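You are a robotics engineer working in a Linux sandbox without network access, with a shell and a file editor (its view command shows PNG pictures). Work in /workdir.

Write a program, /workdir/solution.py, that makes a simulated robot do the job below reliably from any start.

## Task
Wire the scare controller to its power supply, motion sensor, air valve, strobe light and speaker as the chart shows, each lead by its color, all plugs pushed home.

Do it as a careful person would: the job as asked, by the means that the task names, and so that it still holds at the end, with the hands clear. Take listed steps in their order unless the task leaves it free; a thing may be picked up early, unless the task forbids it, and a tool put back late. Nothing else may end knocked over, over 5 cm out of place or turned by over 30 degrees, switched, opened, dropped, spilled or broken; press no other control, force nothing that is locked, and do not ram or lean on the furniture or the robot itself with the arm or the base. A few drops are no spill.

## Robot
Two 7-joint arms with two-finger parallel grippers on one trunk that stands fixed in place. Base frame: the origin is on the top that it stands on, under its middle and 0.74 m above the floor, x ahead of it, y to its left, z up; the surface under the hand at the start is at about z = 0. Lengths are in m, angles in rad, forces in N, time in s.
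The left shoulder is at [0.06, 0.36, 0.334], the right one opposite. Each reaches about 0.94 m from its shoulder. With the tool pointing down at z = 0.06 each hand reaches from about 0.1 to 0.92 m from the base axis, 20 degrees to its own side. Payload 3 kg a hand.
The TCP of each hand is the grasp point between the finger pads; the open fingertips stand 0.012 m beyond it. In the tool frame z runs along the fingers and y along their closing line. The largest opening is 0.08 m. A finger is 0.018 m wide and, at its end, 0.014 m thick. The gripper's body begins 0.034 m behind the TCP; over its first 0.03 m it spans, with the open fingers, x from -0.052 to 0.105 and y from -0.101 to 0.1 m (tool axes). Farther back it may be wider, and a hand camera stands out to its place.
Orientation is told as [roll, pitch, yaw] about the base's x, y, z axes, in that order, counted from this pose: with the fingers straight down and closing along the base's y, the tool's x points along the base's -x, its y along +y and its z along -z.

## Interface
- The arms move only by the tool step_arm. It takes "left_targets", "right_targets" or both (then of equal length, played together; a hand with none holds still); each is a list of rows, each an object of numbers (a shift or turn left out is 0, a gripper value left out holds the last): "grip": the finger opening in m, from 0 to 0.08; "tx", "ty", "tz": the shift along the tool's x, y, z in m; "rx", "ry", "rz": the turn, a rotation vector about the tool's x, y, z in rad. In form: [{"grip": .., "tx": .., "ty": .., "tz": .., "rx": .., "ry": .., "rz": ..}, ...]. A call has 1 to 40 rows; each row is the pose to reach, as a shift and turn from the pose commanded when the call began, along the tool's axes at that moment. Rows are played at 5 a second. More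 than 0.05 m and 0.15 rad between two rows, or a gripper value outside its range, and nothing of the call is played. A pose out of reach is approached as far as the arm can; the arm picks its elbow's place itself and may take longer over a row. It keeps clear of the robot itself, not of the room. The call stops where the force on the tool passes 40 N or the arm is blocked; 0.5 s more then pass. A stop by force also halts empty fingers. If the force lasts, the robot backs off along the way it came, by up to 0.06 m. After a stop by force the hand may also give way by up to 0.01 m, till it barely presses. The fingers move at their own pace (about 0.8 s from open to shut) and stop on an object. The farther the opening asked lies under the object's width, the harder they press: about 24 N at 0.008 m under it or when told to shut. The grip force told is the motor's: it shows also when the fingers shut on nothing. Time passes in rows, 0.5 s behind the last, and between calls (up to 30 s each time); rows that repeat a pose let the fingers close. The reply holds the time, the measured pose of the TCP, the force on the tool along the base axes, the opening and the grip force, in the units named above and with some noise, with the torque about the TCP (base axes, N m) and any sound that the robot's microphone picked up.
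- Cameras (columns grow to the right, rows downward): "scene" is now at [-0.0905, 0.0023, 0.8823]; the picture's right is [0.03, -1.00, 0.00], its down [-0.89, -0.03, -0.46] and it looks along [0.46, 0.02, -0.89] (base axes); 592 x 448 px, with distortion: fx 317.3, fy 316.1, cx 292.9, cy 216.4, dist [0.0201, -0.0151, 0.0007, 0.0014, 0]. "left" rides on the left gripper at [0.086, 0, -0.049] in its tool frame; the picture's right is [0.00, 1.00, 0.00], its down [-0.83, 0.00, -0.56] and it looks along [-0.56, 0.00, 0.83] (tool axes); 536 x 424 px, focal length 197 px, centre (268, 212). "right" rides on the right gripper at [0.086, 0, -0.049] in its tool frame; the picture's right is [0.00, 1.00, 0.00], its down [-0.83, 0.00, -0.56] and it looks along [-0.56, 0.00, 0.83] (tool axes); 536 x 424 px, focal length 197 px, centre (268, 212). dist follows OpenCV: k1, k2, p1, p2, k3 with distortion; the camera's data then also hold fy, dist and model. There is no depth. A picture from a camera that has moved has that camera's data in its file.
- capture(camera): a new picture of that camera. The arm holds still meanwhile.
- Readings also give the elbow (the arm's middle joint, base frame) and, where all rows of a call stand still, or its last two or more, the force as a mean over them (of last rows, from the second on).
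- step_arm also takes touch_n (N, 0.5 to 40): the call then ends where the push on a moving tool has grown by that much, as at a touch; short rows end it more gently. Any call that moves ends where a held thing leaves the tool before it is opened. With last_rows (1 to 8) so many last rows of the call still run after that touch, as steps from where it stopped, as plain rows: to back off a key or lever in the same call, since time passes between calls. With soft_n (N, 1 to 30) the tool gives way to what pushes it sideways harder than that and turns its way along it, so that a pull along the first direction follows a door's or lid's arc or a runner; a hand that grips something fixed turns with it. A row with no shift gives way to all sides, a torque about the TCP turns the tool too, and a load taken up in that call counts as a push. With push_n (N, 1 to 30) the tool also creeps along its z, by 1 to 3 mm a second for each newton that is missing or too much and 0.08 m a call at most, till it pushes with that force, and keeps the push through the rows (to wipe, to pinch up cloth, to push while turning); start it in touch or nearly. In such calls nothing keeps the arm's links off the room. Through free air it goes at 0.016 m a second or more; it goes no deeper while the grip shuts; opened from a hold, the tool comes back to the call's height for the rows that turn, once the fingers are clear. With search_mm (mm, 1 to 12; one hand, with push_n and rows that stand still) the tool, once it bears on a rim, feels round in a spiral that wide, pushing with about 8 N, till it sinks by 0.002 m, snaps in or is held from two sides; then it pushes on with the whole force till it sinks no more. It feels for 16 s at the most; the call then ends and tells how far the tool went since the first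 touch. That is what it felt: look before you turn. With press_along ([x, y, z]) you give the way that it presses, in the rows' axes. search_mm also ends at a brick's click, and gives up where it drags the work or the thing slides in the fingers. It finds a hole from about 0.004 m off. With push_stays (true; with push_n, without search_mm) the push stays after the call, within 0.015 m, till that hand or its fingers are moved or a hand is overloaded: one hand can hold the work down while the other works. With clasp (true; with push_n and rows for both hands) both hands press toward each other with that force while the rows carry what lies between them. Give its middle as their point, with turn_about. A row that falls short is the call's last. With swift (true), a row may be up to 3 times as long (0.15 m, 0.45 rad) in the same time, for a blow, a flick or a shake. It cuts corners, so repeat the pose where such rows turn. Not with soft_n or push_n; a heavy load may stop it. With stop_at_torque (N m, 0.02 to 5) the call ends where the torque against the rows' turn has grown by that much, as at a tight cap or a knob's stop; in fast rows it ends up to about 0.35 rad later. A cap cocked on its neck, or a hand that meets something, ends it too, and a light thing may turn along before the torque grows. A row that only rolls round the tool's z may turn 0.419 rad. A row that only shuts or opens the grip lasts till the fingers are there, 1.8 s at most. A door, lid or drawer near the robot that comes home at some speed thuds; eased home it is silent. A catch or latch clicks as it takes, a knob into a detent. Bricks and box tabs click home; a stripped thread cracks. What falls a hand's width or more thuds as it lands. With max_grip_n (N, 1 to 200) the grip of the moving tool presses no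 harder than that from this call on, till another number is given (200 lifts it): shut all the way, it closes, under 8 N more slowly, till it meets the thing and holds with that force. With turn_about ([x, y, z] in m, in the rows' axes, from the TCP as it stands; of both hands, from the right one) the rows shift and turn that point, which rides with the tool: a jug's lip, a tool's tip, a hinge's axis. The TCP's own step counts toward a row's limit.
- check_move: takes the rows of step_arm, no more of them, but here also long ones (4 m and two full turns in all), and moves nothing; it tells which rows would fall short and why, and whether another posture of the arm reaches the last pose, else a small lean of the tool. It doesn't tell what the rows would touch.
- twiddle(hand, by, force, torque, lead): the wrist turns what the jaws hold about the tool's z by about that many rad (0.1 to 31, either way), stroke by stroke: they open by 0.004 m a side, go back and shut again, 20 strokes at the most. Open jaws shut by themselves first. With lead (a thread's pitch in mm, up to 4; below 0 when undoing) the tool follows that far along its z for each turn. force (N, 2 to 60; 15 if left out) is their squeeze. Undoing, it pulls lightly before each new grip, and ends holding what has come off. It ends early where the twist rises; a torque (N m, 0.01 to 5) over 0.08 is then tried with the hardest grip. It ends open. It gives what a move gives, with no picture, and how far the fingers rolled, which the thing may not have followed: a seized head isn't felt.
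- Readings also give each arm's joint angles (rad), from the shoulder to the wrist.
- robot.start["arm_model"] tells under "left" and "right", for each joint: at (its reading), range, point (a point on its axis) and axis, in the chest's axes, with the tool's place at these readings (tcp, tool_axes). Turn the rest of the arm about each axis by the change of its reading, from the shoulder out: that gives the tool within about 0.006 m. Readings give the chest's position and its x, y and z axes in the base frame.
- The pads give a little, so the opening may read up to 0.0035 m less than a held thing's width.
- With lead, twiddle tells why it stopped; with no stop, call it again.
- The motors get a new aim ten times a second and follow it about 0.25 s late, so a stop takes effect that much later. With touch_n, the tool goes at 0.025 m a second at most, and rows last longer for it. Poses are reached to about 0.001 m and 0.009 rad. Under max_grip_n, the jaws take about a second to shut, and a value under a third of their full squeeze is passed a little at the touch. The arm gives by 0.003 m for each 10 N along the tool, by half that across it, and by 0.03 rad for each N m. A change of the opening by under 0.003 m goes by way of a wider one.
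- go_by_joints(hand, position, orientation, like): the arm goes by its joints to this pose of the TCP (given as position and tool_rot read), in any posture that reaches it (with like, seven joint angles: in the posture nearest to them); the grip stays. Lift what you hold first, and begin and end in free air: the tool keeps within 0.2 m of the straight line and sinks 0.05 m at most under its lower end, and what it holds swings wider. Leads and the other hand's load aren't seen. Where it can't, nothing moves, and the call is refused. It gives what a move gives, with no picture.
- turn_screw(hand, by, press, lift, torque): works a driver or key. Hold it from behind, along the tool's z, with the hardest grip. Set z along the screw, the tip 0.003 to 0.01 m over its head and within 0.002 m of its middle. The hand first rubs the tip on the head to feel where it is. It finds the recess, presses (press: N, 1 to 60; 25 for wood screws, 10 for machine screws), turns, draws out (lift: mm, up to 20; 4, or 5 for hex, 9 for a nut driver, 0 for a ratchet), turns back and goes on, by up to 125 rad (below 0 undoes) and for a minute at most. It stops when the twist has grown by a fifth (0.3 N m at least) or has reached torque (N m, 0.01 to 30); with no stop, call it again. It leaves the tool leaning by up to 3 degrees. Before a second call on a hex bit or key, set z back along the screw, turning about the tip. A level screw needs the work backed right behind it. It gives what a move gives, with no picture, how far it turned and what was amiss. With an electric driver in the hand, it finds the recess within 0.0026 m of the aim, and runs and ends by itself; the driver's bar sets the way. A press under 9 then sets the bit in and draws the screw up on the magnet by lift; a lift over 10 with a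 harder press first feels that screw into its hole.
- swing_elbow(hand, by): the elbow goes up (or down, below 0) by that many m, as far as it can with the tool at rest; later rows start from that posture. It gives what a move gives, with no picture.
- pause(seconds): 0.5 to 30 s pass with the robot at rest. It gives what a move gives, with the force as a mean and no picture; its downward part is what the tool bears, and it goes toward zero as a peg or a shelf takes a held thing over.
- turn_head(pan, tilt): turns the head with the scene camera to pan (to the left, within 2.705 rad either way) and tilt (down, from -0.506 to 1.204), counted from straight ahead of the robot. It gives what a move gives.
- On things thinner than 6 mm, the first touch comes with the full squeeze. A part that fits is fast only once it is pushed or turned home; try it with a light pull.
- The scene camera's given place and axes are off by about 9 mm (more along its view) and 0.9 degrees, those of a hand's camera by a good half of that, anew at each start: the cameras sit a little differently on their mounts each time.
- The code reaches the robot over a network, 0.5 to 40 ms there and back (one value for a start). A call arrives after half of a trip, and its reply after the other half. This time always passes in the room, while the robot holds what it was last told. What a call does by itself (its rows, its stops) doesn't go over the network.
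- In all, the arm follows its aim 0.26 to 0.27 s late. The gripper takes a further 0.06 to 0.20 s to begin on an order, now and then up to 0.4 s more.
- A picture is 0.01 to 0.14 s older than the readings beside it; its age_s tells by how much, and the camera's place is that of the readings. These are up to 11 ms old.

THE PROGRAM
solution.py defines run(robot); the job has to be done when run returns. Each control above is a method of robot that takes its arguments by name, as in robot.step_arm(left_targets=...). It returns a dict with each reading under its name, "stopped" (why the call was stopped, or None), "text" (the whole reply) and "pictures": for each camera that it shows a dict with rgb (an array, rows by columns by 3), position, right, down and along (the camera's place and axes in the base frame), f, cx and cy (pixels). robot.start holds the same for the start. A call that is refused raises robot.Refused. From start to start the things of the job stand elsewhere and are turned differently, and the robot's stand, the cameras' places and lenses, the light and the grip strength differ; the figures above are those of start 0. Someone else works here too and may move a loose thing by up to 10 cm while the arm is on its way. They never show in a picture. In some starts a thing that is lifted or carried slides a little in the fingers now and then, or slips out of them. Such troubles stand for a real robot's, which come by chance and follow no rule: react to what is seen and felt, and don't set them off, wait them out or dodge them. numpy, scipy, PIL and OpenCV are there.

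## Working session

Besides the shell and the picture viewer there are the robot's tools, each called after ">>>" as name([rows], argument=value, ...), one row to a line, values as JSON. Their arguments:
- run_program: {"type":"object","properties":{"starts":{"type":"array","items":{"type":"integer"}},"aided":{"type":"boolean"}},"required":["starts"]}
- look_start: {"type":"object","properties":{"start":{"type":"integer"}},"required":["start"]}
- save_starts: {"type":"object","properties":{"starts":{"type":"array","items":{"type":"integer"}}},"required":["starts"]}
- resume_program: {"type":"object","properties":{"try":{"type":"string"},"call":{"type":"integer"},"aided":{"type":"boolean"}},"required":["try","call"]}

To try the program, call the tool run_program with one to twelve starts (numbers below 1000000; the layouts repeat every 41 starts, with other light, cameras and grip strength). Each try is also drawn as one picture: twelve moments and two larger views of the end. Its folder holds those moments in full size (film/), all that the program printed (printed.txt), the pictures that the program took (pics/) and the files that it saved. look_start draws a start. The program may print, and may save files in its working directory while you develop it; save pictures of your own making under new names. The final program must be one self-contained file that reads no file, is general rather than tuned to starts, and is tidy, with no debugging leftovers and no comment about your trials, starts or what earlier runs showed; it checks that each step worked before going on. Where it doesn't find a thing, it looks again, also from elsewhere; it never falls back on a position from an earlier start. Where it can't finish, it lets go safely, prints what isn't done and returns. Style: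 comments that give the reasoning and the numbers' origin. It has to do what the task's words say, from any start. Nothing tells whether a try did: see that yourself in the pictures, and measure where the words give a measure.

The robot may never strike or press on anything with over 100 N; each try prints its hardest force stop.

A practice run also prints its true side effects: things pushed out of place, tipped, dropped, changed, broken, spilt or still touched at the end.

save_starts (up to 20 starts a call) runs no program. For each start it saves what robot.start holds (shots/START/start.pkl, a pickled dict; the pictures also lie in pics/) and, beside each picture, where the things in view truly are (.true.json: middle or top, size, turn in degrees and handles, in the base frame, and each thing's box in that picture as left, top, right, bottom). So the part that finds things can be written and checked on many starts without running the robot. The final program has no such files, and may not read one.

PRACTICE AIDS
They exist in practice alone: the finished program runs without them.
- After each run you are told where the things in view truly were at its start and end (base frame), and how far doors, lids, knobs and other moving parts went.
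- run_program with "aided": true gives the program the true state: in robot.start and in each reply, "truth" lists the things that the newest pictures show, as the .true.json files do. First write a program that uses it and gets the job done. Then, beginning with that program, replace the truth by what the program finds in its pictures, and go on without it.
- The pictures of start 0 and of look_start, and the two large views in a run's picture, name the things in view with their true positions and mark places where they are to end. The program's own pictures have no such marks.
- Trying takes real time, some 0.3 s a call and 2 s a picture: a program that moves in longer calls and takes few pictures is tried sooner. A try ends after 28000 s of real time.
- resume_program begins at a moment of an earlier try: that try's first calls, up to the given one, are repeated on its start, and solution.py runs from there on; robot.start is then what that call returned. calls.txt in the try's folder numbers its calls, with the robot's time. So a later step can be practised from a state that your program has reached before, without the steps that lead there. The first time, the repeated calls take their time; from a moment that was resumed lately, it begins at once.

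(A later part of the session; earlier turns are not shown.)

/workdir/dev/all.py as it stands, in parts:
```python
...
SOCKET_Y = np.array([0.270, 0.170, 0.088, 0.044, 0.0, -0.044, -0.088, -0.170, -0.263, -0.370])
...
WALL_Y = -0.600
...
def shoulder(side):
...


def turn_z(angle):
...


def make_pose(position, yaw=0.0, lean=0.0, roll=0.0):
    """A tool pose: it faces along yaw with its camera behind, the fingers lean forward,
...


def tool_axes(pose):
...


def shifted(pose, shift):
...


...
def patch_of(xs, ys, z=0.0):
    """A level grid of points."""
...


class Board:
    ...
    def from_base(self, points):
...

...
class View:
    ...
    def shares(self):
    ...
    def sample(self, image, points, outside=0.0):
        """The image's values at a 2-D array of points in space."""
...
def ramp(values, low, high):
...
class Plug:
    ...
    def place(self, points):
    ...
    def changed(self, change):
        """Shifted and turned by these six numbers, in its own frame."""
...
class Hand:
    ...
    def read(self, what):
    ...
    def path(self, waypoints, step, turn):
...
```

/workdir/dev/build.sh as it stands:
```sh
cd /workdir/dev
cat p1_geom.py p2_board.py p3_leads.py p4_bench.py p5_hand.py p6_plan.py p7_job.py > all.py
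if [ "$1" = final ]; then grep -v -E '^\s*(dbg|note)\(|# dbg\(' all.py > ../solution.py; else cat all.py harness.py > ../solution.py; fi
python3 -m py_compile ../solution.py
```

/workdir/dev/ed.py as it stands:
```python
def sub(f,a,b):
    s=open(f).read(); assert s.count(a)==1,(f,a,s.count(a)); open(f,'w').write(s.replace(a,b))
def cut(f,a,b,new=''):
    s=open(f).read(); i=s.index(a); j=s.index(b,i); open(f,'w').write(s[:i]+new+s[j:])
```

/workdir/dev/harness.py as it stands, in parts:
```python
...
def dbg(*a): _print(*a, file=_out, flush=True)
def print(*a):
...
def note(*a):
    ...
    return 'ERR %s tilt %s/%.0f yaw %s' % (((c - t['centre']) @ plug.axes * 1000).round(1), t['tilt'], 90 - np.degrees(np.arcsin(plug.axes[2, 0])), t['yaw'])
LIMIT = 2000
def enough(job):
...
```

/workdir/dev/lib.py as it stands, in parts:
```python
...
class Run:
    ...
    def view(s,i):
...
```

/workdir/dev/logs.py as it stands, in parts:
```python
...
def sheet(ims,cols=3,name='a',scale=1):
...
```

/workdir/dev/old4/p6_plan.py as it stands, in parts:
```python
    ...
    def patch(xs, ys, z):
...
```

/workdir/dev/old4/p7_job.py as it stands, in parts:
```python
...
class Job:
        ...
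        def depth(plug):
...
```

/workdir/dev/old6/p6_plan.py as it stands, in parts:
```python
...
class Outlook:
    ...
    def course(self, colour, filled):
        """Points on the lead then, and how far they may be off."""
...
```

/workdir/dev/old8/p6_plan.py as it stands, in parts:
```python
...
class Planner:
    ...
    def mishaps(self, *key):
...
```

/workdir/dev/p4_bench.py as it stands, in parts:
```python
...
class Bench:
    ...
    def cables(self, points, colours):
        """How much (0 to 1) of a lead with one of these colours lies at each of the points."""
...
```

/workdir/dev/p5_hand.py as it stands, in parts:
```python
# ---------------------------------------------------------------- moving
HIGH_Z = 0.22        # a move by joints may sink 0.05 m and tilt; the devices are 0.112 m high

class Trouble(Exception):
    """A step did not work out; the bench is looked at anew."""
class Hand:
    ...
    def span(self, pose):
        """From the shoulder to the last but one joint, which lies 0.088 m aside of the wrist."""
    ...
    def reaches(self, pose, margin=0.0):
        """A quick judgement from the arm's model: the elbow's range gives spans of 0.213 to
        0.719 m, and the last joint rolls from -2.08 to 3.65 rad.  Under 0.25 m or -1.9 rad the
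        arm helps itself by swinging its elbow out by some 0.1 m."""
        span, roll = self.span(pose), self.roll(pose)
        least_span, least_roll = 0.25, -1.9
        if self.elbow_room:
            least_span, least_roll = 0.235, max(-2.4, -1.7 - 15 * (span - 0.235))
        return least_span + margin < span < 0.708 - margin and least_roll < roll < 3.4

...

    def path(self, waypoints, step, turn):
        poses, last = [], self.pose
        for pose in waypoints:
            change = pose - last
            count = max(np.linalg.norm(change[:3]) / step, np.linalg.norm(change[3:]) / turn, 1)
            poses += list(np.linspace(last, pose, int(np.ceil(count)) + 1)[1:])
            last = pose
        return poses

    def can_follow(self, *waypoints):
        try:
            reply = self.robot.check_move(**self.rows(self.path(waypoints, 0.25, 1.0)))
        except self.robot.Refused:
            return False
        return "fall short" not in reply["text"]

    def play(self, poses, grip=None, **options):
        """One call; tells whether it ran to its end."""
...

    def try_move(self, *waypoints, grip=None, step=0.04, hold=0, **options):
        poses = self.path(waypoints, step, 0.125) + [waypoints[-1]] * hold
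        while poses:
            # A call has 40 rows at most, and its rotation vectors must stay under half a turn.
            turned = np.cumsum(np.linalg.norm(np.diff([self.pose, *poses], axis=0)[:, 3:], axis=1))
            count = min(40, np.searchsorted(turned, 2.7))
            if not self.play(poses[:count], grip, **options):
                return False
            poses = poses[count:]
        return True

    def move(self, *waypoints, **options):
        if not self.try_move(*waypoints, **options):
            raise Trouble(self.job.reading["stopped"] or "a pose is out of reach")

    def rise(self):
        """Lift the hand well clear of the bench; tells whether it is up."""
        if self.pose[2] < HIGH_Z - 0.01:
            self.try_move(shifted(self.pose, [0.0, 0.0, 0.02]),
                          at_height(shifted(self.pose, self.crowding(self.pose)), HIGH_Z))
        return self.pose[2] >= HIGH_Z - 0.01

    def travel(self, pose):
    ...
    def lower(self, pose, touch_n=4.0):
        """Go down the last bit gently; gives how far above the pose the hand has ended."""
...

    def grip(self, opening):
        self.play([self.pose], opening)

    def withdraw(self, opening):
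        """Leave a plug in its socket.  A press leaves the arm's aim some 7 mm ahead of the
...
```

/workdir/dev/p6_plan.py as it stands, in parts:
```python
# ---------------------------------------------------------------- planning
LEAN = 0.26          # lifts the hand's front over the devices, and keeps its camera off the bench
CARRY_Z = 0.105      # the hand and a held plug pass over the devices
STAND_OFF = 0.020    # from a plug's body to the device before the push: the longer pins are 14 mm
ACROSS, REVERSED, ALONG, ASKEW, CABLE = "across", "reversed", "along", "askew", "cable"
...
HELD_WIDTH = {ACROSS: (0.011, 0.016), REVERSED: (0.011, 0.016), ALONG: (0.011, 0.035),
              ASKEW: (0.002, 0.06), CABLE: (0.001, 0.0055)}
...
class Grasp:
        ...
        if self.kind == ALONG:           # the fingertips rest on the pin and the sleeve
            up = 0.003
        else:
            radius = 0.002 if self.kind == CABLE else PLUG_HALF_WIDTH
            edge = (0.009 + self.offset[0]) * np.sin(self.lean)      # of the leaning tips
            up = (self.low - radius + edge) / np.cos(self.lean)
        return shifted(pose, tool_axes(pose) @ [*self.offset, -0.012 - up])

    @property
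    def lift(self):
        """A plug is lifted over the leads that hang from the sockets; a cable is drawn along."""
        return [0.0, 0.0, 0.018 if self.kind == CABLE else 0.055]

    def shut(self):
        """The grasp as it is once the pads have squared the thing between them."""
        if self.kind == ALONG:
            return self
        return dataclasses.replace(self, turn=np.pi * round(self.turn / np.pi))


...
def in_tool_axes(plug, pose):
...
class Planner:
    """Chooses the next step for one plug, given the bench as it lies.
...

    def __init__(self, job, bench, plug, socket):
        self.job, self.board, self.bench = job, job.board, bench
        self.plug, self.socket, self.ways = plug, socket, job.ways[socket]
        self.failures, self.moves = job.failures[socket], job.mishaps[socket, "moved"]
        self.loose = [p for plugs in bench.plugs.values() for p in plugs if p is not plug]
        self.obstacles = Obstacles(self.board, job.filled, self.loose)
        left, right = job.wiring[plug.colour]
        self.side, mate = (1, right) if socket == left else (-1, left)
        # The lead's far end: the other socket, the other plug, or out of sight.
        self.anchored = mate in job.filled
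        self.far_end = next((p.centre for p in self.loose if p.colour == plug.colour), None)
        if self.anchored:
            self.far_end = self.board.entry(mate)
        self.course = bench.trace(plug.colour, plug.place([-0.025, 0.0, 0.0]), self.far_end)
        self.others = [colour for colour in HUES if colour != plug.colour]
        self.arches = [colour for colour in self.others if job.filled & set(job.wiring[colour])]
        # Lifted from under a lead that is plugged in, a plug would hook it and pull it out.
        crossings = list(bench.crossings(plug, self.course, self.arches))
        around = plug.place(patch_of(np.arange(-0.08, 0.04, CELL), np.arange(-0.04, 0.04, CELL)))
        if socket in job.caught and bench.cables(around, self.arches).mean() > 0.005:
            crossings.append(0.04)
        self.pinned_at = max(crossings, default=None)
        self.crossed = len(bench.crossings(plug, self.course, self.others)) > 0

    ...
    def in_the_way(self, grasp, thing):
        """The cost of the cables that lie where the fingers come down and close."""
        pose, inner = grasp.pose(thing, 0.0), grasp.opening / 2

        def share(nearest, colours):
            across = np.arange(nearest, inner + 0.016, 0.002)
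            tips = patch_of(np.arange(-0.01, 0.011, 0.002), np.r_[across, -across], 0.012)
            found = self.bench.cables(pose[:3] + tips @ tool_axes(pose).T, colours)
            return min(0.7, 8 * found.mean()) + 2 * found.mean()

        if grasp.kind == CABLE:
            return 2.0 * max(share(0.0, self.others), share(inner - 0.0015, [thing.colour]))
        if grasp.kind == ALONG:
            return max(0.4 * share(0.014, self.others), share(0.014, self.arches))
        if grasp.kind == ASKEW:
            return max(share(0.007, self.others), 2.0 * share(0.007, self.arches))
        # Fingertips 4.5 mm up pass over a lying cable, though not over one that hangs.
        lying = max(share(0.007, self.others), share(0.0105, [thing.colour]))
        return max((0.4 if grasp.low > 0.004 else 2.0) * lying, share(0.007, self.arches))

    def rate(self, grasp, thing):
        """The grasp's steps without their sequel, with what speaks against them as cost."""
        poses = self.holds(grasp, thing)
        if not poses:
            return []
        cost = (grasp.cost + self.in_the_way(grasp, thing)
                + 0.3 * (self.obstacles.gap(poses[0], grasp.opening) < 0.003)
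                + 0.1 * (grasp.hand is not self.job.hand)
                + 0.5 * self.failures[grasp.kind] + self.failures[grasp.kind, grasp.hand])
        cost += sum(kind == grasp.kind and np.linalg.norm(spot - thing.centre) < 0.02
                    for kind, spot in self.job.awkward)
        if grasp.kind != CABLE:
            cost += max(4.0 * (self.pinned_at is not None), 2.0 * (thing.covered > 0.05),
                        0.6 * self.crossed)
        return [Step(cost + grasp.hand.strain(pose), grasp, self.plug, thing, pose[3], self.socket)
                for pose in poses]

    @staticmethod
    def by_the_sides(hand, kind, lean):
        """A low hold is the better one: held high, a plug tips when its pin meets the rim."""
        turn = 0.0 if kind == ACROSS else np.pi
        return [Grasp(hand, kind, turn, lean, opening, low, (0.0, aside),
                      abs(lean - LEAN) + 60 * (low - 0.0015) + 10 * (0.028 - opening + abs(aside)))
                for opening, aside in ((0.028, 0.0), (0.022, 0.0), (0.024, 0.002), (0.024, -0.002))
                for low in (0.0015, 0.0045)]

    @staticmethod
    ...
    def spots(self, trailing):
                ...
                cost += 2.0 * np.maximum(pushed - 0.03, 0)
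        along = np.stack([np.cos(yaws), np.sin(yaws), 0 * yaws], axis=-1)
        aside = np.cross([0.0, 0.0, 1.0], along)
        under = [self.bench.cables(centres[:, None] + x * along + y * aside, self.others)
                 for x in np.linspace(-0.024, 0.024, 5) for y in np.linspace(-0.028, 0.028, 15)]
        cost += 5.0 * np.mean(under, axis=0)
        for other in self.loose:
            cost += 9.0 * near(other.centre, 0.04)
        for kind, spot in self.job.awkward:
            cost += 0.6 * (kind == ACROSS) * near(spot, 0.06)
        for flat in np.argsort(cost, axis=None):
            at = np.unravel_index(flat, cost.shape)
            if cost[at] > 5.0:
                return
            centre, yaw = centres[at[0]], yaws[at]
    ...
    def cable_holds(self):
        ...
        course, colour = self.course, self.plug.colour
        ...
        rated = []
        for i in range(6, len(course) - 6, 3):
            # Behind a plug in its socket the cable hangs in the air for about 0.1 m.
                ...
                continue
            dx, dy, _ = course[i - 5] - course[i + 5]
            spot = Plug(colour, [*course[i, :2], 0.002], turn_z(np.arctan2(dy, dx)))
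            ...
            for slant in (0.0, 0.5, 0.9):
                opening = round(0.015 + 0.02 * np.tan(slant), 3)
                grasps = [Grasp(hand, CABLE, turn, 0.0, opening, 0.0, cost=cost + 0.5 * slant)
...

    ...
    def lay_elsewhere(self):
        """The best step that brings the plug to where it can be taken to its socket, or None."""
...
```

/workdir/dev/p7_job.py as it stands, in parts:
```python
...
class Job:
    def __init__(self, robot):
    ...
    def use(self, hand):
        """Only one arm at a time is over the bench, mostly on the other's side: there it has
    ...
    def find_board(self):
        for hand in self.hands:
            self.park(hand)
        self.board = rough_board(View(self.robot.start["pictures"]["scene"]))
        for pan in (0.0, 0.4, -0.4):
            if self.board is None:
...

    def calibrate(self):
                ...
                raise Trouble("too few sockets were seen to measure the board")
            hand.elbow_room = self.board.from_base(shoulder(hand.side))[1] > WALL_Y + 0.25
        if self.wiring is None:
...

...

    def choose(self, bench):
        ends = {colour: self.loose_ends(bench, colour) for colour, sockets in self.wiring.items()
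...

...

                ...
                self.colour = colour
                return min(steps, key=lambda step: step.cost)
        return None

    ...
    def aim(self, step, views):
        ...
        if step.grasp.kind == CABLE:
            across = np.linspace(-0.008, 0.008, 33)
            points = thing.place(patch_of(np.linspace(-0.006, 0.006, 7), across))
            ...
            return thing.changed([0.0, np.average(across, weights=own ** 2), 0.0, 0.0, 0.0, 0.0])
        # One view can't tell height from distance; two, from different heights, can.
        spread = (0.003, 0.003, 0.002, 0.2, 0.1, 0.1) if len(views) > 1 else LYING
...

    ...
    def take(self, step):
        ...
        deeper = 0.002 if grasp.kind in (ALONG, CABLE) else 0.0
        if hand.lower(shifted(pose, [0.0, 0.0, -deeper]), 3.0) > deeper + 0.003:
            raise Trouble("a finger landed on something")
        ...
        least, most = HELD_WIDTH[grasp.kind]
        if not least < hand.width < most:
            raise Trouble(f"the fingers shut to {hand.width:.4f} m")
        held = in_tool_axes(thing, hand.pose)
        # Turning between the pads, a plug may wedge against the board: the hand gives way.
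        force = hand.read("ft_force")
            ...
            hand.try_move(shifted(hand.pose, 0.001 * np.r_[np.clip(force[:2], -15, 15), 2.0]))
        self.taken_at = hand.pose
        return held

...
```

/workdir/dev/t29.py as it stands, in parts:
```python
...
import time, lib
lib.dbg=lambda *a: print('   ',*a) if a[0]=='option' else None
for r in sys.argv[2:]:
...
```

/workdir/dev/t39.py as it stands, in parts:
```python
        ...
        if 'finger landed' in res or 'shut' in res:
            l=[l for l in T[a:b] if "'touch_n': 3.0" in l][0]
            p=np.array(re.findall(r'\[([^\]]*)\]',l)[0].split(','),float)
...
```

View /workdir/tmp/a.png

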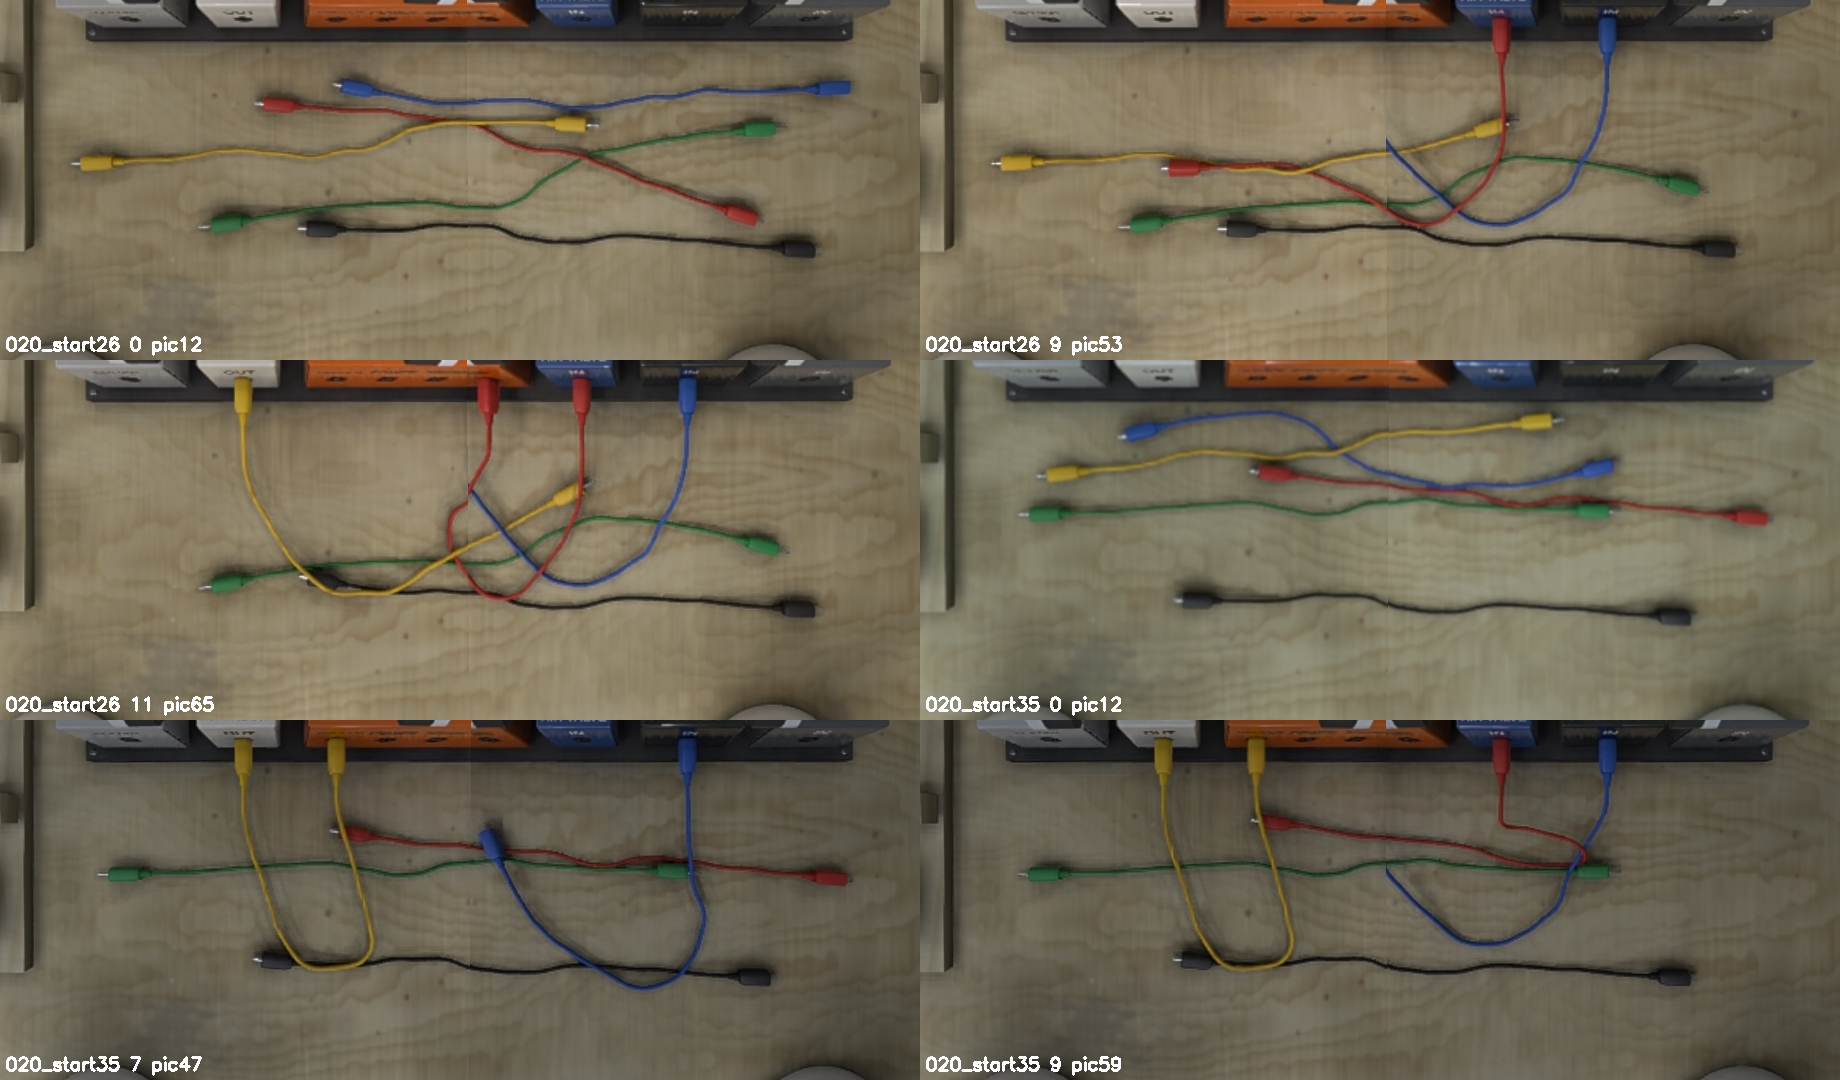

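```bash
cd /workdir/dev; python3 t39.py '020_*' | grep -E "cable"; python3 t39.py '019_*' | grep -E "cable"; cat t40.py t35.py
```

```text
020_start14 655.8 blue 8 cable r move 5.18 depth 0.139 y -0.177 z 0.0162  3.641
020_start26 490.2 yellow 2 cable r move 3.16 depth 0.132 y -0.097 z 0.0124 the fingers shut to 0.0139 m 3.141
020_start26 516.7 yellow 2 cable l move 3.59 depth 0.122 y -0.118 z 0.0162  -0.5,
020_start26 539.7 yellow 2 cable l move 3.71 depth 0.113 y -0.135 z 0.0159  -0.5,
020_start26 558.8 yellow 2 cable l move 5.71 depth 0.111 y -0.139 z 0.0124 the fingers shut to 0.0135 m -0.5,
020_start26 588.1 yellow 2 cable r move 5.35 depth 0.153 y -0.051 z 0.0160  3.141
020_start26 611.6 yellow 2 cable r move 6.3 depth 0.171 y -0.019 z 0.0161  3.141
020_start29 595.6 green 4 cable l move 4.22 depth 0.142 y 0.013 z 0.0162  3.141
020_start33 84.3 blue 8 cable l move 5.21 depth 0.149 y -0.163 z 0.0161  3.141
020_start33 1082.1 black 3 cable l move 2.32 depth 0.179 y -0.085 z 0.0160  0.0,
020_start33 1108.1 black 3 cable r move 3.26 depth 0.164 y -0.002 z 0.0155  3.141
020_start33 1187.1 black 3 cable l move 4.45 depth 0.167 y -0.025 z 0.0156  0.0,
020_start34 765.7 red 6 cable r move 2.92 depth 0.141 y 0.035 z 0.0161  0.0,
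020_start35 465.1 red 6 cable l move 5.25 depth 0.088 y -0.080 z 0.0196  -0.9,
020_start35 490.8 red 6 cable l move 7.19 depth 0.090 y -0.080 z 0.0199  -0.9,
020_start35 607.7 red 6 cable r move 5.16 depth 0.082 y -0.007 z 0.0172  -0.5,
020_start35 633.5 red 6 cable r move 6.2 depth 0.081 y -0.004 z 0.0165  -0.5,
('cable move', 'a finger landed on som') 15
('cable move', 'it snagged on somethin') 7
('cable move', 'ok') 25
('cable move', 'the cable is not where') 1
('cable move', 'the fingers shut to ') 2
019_start14 170.4 yellow 2 cable r move 4.57 depth 0.086 y -0.139 z 0.0162  0.5,
019_start14 196.7 yellow 2 cable r move 5.94 depth 0.113 y -0.094 z 0.0162  3.141
019_start14 226.1 yellow 2 cable r move 6.63 depth 0.102 y -0.114 z 0.0162  0.5,
019_start14 681.2 blue 5 cable l move 2.87 depth 0.143 y -0.005 z 0.0153  3.141
019_start14 725.3 blue 5 cable l move 4.34 depth 0.145 y -0.008 z 0.0156  3.141
019_start18 80.4 blue 8 cable l move 3.92 depth 0.100 y -0.091 z 0.0162  0.5,
('cable move', 'a finger landed on som') 6
('cable move', 'it snagged on somethin') 5
('cable move', 'ok') 25
('cable move', "the arm can't make tha") 1
from lib import *
import glob,os
# first top view of every plug whose handling had a trouble (other than reach)
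ims=[]; 
for d in sorted(glob.glob('/workdir/runs/'+sys.argv[1])):
    T=open(d+'/log.txt').read().split('\n'); name=os.path.basename(d); r=None
    S=[i for i,l in enumerate(T) if re.match(r'== step \d',l)]
    per=collections.defaultdict(list)
    for a,b in zip(S,S[1:]+[len(T)]):
        w=T[a].split(); tr=[l for l in T[a:b] if l.startswith('>> Once') and "can't make" not in l and 'reach' not in l]
        per[w[3],w[4]].append((a,bool(tr),w[5]))
    for (col,sock),L in per.items():
        n=sum(x[1] for x in L)
        if n<int(sys.argv[2]): continue
        a=[x[0] for x in L if x[1]][0]
        r=r or Run(name)
        pic=[int(re.search(r'picture (\d+)',x).group(1)) for x in T[:a] if re.search(r'#\d+ picture',x)]
        opt=[l for l in T[:a] if l.startswith(f'option {col} {sock} ')][-1]
        c=np.array(re.search(r'\[([^\]]*)\]',opt).group(1).split(),float)
        v=min((r.view(p) for p in pic[-4:] if r.L[p]['picture']['along'][2]<-0.8),key=lambda v:v.slant(c))
        g=patch_of(np.arange(0.22,0.46,0.0007),np.arange(-0.16,0.16,0.0007)+c[1],0.008)
        im=np.ascontiguousarray(v.sample(v.rgb,g)[::-1,::-1]); im=np.clip(im*150.0/np.median(im[...,0]),0,255).astype(np.uint8)
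        cv2.putText(im,f'{name[1:3]}/{name[9:]} {col} {sock} '+''.join(k[0].upper() if t else k[0] for _,t,k in L),(5,335),0,0.6,(255,255,255),2); ims.append(im)
print(len(ims)); sheet(ims[:24],4)
from lib import *
r=Run(sys.argv[1]); ims=[]
for i in eval(sys.argv[2]):
    v=r.view(i); im=np.ascontiguousarray(np.clip(v.rgb*1.3,0,255).astype(np.uint8)); cv2.putText(im,str(i),(5,20),0,0.7,(255,255,255),2); ims.append(im)
sheet(ims,3)
```

```bash
cd /workdir/dev; cat > t45.py <<'E'
from lib import *
import glob,os
ims=[]
for d in sorted(sum((glob.glob('/workdir/runs/'+g) for g in sys.argv[1].split(',')),[])):
    T=open(d+'/log.txt').read().split('\n'); name=os.path.basename(d); r=None
    S=[i for i,l in enumerate(T) if re.match(r'== step \d',l)]
    for a,b in zip(S,S[1:]+[len(T)]):
        w=T[a].split()
        tr=[l for l in T[a:b] if l.startswith('>> Once')]
        if not (tr and ('landed' in tr[0] or 'shut' in tr[0]) and re.match(sys.argv[2],w[5])): continue
        k=[i for i in range(a,b) if "'touch_n': 3.0" in T[i]][0]
        g=re.findall(r'\[([^\]]*)\]',T[k]); p=np.array(g[0].split(','),float); rot=np.array(g[1].split(','),float)
        wd=float(re.search(r' w (\S+)',T[k]).group(1))
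        yaw,roll,pitch=Rotation.from_euler('xyz',rot).as_euler('ZXY'); pose=make_pose(p,yaw,-pitch,roll)
        pic=[int(re.search(r'picture (\d+)',x).group(1)) for x in T[a:k] if re.search(r'#\d+ picture',x)]
        r=r or Run(name); v=r.view(pic[-1]); A=tool_axes(pose); tip=p+0.012*A[:,2]
        s=np.arange(0.045,-0.045,-0.0003); Z=turn_z(yaw)
        G=patch_of(s,s,0.0)@Z.T+[tip[0],tip[1],0.003]
        im=np.ascontiguousarray(v.sample(v.rgb,G)); im=np.clip(im*140.0/np.median(im[...,0]),0,255).astype(np.uint8)
        for sd in (1,-1):
            c=np.array([[x,sd*(wd/2+y),0.012] for x,y in ((-.009,0),(.009,0),(.009,.014),(-.009,.014))])@A.T+p-tip
            c=c@Z; cv2.polylines(im,[np.int32((0.045-c[:,[1,0]])/0.0003)],True,(255,255,255),1)
        cv2.putText(im,f'{name[1:3]}/{name[9:]} {w[3]} z{p[2]*1000:.1f} c{w[8]}',(3,290),0,0.5,(255,255,255),1); ims.append(im)
print(len(ims)); sheet(ims[:24],6)
E
python3 t45.py '019_*,020_*' cable
```

```text
23
```

View /workdir/tmp/a.png

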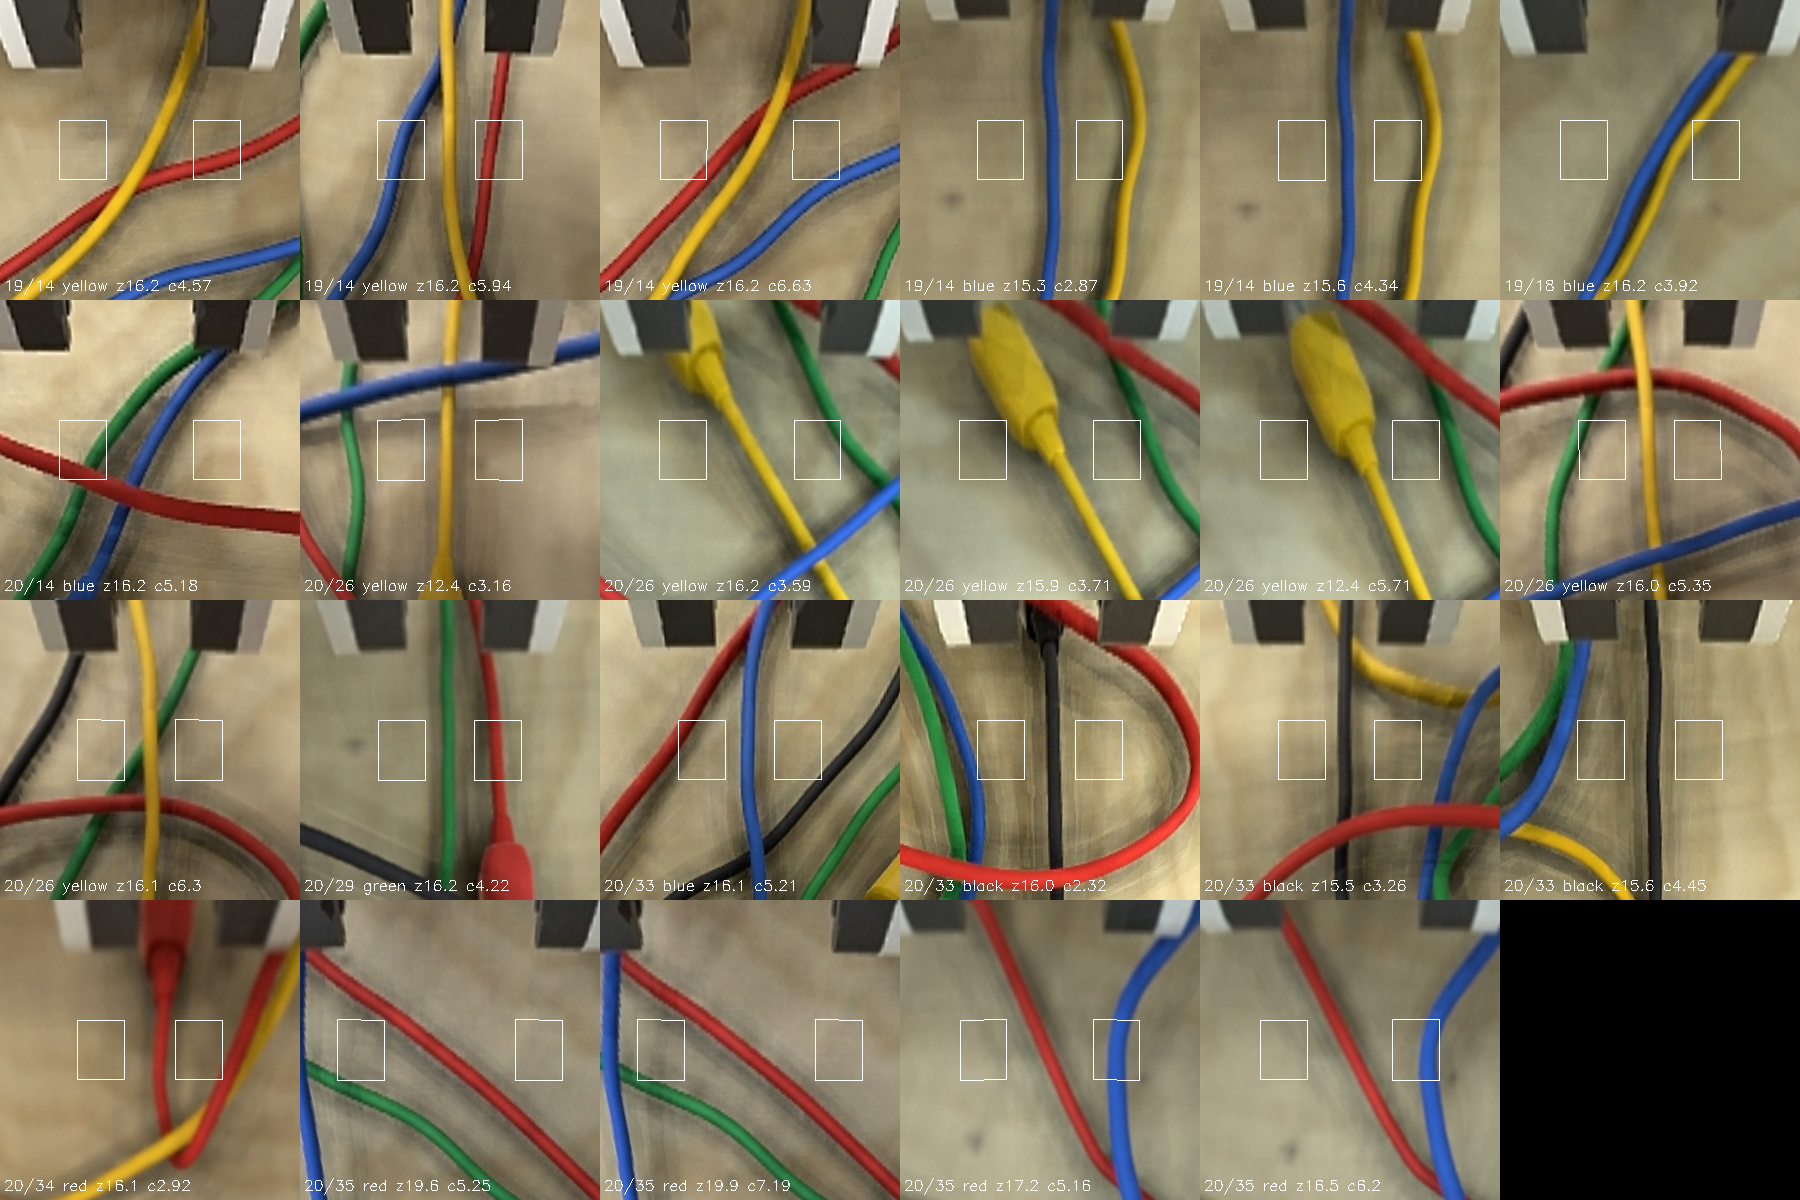

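```bash
cd /workdir/dev; cat > e3.py <<'E'
from ed import *
# ---- elbow
sub('p5_hand.py','''        least_span, least_roll = 0.25, -1.9
''','''        least_span, least_roll = 0.25 + 0.5 * max(pose[4] - LEAN, 0.0), -1.9
''')
sub('p5_hand.py','''        0.719 m, and the last joint rolls from -2.08 to 3.65 rad.  Under 0.25 m or -1.9 rad the
        arm helps itself by swinging its elbow out by some 0.1 m."""''','''        0.719 m, and the last joint rolls from -2.08 to 3.65 rad.  Under 0.25 m or -1.9 rad, and
        sooner if the hand leans far, the arm helps itself by swinging its elbow out."""''')
cut('p5_hand.py','    def path(self','    def can_follow','''    def eased(self, pose):
        """On its way high over the bench, the hand leans back where the arm would fold tightly."""
        tight = 0.0 if self.elbow_room else max(0.262 - self.span(pose), 0.0)
        return pose - [0, 0, 0, 0, min(6.0 * tight, 0.3) * ramp(pose[2], 0.06, 0.085), 0]

    def path(self, waypoints, step, turn):
        def between(stations, slack):
            poses = [self.pose]
            for pose in stations:
                shift, spin = np.linalg.norm((pose - poses[-1]).reshape(2, 3), axis=1)
                count = np.ceil(max(shift / step, spin / turn, 1) / slack)
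                poses += list(np.linspace(poses[-1], pose, int(count) + 1)[1:])
            return poses[1:]

        return between(map(self.eased, between(waypoints, 1.0)), 1.15)

''')
cut('p5_hand.py','    def try_move(self','    def move(self','''    def try_move(self, *waypoints, grip=None, step=0.04, hold=0, **options):
        poses = self.path(waypoints, step, 0.125)
        poses += [poses[-1]] * hold
        while poses:
            changes = np.diff([self.pose, *poses], axis=0).reshape(-1, 2, 3)
            moved, turned = np.cumsum(np.linalg.norm(changes, axis=2), axis=0).T
            # A call has 40 rows at most, and its rotation vectors must stay under half a turn.
            count = min(40, np.searchsorted(turned, 2.7))
            if not self.elbow_room:
                # The elbow may stray as far as the wrist goes.  Beside the wall it is looked
                # after every little while, and set upright again.
                if self.elbow_out > 0.05 and self.pose[2] > 0.075:
                    note("swing", round(self.elbow_out, 2))
                    self.job.reading = self.robot.swing_elbow(hand=self.name, by=0.1)
                room = max(0.12 - self.elbow_out, 0.06)
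                count = min(count, max(np.searchsorted(moved + 0.2 * turned, room), 2))
            if not self.play(poses[:count], grip, **options):
                return False
            poses = poses[count:]
        return True

''')
sub('p5_hand.py','''    @staticmethod
    def wrist(pose):''','''    @property
    def elbow_out(self):
        return self.side * (self.read("elbow") - shoulder(self.side))[1]

    @staticmethod
    def wrist(pose):''')
sub('p5_hand.py','''    def grip(self, opening):
        self.play([self.pose], opening)
''','''    def grip(self, opening):
        if not self.play([self.pose], opening):              # a stop halts the fingers too
            self.play([self.pose], opening)
''')
sub('p5_hand.py','''HIGH_Z = 0.22        # a move''','''LEAN = 0.26          # lifts the hand's front over the devices, and keeps its camera off the bench
CARRY_Z = 0.105      # the hand and a held plug pass over the devices
HIGH_Z = 0.22        # a move''')
sub('p6_plan.py','''LEAN = 0.26          # lifts the hand's front over the devices, and keeps its camera off the bench
CARRY_Z = 0.105      # the hand and a held plug pass over the devices
''','')
sub('p7_job.py','WALL_Y + 0.25','WALL_Y + 0.4')
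# ---- cable grasps
cut('p6_plan.py','        def share(nearest, colours):','        if grasp.kind == ALONG:\n            return max(0.4','''        def share(nearest, colours, steepness=8):
            across = np.arange(nearest, inner + 0.017, 0.002)
            tips = patch_of(np.arange(-0.01, 0.011, 0.002), np.r_[across, -across], 0.012)
            found = self.bench.cables(pose[:3] + tips @ tool_axes(pose).T, colours)
            return min(0.7, steepness * found.mean()) + 2 * found.mean()

        if grasp.kind == CABLE:
            # The fingertips must get down to the bench, except just behind the plug: there the
            # cable is still high enough to be taken over another that lies flat.
            raised = np.linalg.norm(thing.centre - self.plug.centre) < 0.04
            return max((1.0 if raised else 3.0) * share(0.0, self.others, 20),
                       3.0 * share(0.0, self.arches, 20), 2.0 * share(inner, [thing.colour]))
''')
sub('p6_plan.py','''        for i in range(6, len(course) - 6, 3):''','''        for i in range(3, len(course) - 6, 2):''')
sub('p6_plan.py','''            dx, dy, _ = course[i - 5] - course[i + 5]''','''            dx, dy, _ = course[max(i - 5, 0)] - course[i + 5]''')
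sub('p6_plan.py','''                opening = round(0.015 + 0.02 * np.tan(slant), 3)''','''                opening = round(0.011 + 0.023 * np.tan(slant), 3)''')
sub('p6_plan.py','''        if grasp.kind != CABLE:
            cost += max(4.0''','''        if grasp.kind == ASKEW:          # as it is turned, its pin may swing against the board
            swung = self.board.depth(thing.centre) - 0.029 * abs(np.cos(poses[0][3] - self.board.yaw))
            cost += 1.0 * (swung < 0.012)
        if grasp.kind != CABLE:
            cost += max(4.0''')
cut('p7_job.py','            across = np.linspace(-0.008, 0.008, 33)','        # One view can','''            patch = patch_of(np.linspace(-0.012, 0.012, 13), np.linspace(-0.008, 0.008, 33))
            own = views[-1].sample(views[-1].shares[thing.colour], thing.place(patch))
            if (own.max(axis=1) > 0.5).mean() < 0.5:
                raise Trouble("the cable is not where it was")
            slope, aside = np.polyfit(patch[..., 0].ravel(), patch[..., 1].ravel(), 1, w=own.ravel())
            return thing.changed([0.0, aside, 0.0, 0.0, 0.0, np.clip(slope, -0.1, 0.1)])
''')
cut('p7_job.py','        if hand.lower(shifted(pose, [0.0, 0.0, -deeper])','        held = in_tool_axes(thing, hand.pose)','''        above = hand.lower(shifted(pose, [0.0, 0.0, -deeper]), 3.0) - deeper
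        least, most = HELD_WIDTH[grasp.kind]
        if grasp.kind == CABLE and 0.0025 < above < 0.005:
            # A finger stands on another cable; this one may lie high enough all the same.
            note("high hold")
            hand.move(shifted(hand.pose, [0.0, 0.0, 0.0005]))
        elif above > 0.003:
            raise Trouble("a finger landed on something")
        if grasp.kind == CABLE and np.linalg.norm(thing.centre - step.plug.centre) < 0.04:
            most = 0.016                 # the sleeve will do as well
        self.felt.clear()
        hand.grip(0.0)
''')
sub('p7_job.py','''2.0]))
        self.taken_at = hand.pose''','''2.0]))
        if not least < hand.width < most:
            raise Trouble(f"the fingers shut to {hand.width:.4f} m")
        self.taken_at = hand.pose''')
# ---- clearing
sub('p6_plan.py','''    def __init__(self, job, bench, plug, socket):
        self.job, self.board, self.bench = job, job.board, bench
''','''    def __init__(self, job, bench, plug, socket, yields_to=None):
        self.job, self.board, self.bench = job, job.board, bench
        self.yields_to = yields_to       # the colour of a lead that is to be plugged in first
''')
sub('p6_plan.py','''        for kind, spot in self.job.awkward:
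            cost += 0.6''','''        if self.yields_to:
            cost += 2.0 * self.job.overhung(centres, self.yields_to, 0.25, 0.01)[:, None]
        for kind, spot in self.job.awkward:
            cost += 0.6''')
sub('p7_job.py','''    def choose(self, bench):''','''    def overhung(self, points, colour, depth, margin=0.0):
        """Whether this lead would hang over the points, up to this depth, once it is plugged
        in: it leaves each socket straight ahead, and then bends toward the other."""
        x, y, _ = self.board.from_base(points).T
        inward = [(y - SOCKET_Y[socket]) * way for socket, way in zip(self.wiring[colour], (-1, 1))
                  if socket not in self.filled]
        return (-x < depth) & np.any(abs(np.array(inward) - 0.012) < 0.052 + margin, axis=0)

    def make_room(self, bench, ends):
        """A step that fetches another lead's plug from where the present lead will hang, or
        None.  So near the board, the fingers could hardly get at it afterwards."""
        for colour in ends:
            for plug, socket in ends[colour] if colour != self.colour else ():
                tries = self.mishaps[socket, "moved"] + sum(self.failures[socket].values())
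                if plug.match and tries < 3 and self.overhung(plug.centre, self.colour, 0.115):
                    step = Planner(self, bench, plug, socket, self.colour).lay_elsewhere()
                    dbg("room", colour, socket, plug.centre, step and (round(float(step.cost), 2), step.grasp.kind, step.grasp.hand.name, step.place))
                    if step and step.cost < 3.0:
                        return step
        return None

    def choose(self, bench):''')
sub('p7_job.py','''                return min(steps, key=lambda step: step.cost)
        return None''','''                step = min(steps, key=lambda step: step.cost)
                return (step.place is None and self.make_room(bench, ends)) or step
        return None''')
sub('t29.py','WALL_Y + 0.25','WALL_Y + 0.4')
sub('t29.py',"if a[0]=='option'","if a[0] in ('option','room')")
sub('harness.py',">= 7",">= 10")
sub('harness.py',"LIMIT = 2000","LIMIT = 2400")
E
python3 e3.py && bash build.sh && python3 t29.py "[3,7,11]" 020_start26 && python3 t29.py "[1,3,9]" 020_start35
```

```text
    option red 6 [0.3755 0.1345 0.007 ] 86 m0.83 c0.00 pinned None False (3.38, 'along', 'right', array([ 0.32  ,  0.1204,  0.0219, -0.0617,  0.09  ,  0.    ]))
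    option red 7 [ 0.2663 -0.3254  0.0069] -109 m0.86 c0.00 pinned None False (1.85, 'along', 'left', array([ 0.2771, -0.2851,  0.0218, -3.4658,  0.09  ,  0.    ]))
020_start26 3 [] t 2.3 1.8 ('red', 7, 'along', 'left', False)
    option red 6 [0.3799 0.1712 0.007 ] 88 m0.84 c0.00 pinned None False (3.53, 'along', 'right', array([ 0.2752,  0.2554,  0.0219, -0.0393,  0.09  ,  0.    ]))
    option red 7 [ 0.275  -0.2876  0.0069] -113 m0.85 c0.00 pinned None False (0.52, 'across', 'left', None)
    room yellow 2 [ 0.3566 -0.1564  0.007 ] (0.86, 'along', 'left', array([ 0.1847, -0.1495,  0.0219, -0.027 ,  0.09  ,  0.    ]))
020_start26 7 [5, 8] t 1.9 1.9 ('yellow', 2, 'along', 'left', False)
    option yellow 2 [ 0.3447 -0.1497  0.0069] -58 m0.62 c0.00 pinned None False (1.32, 'across', 'left', None)
020_start26 11 [1, 5, 6, 7, 8] t 1.6 0.6 ('yellow', 2, 'across', 'left', True)
    option yellow 1 [0.2869 0.2766 0.007 ] 113 m0.81 c0.00 pinned None False (3.0, 'across', 'right', None)
    option yellow 2 [ 0.42   -0.1641  0.007 ] -90 m0.78 c0.00 pinned None False (3.76, 'along', 'left', array([ 0.2852, -0.145 ,  0.0208,  0.0062,  0.4   ,  0.    ]))
    room blue 5 [0.4087 0.2422 0.007 ] (0.87, 'along', 'right', array([0.1813, 0.1537, 0.0212, 0.256 , 0.33  , 0.    ]))
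020_start35 1 [] t 1.5 1.6 ('blue', 5, 'along', 'right', False)
    option yellow 2 [ 0.2938 -0.1185  0.007 ] -61 m0.68 c0.00 pinned None False (0.02, 'across', 'left', None)
    room red 6 [0.3666 0.1105 0.007 ] (0.87, 'along', 'left', array([ 0.2897,  0.0501,  0.022 , -0.1101,  0.09  ,  0.    ]))
020_start35 3 [1] t 1.4 0.9 ('red', 6, 'along', 'left', False)
    option red 6 [0.3774 0.1063 0.0069] 83 m0.82 c0.00 pinned -0.015999999999999993 True (4.53, 'cable', 'left', array([ 0.3039, -0.1269,  0.012 ,  1.2656,  0.    ,  0.    ]))
020_start35 9 [1, 2, 5, 7, 8] t 1.4 0.7 ('red', 6, 'cable', 'left', False)
```

```bash
cd /workdir/dev; python3 - <<'E'
from ed import *
sub('p5_hand.py','1.15)','1.07)')
sub('p7_job.py','''            hand.elbow_room = self.board.from_base(shoulder(hand.side))[1] > WALL_Y + 0.4
''','')
sub('p7_job.py','''        for hand in self.hands:
            self.use(hand)
            side = -hand.side''','''        for hand in self.hands:
            hand.elbow_room = self.board.from_base(shoulder(hand.side))[1] > WALL_Y + 0.4
            self.use(hand)
            side = -hand.side''')
E
bash build.sh
```

```text
(no output)
```

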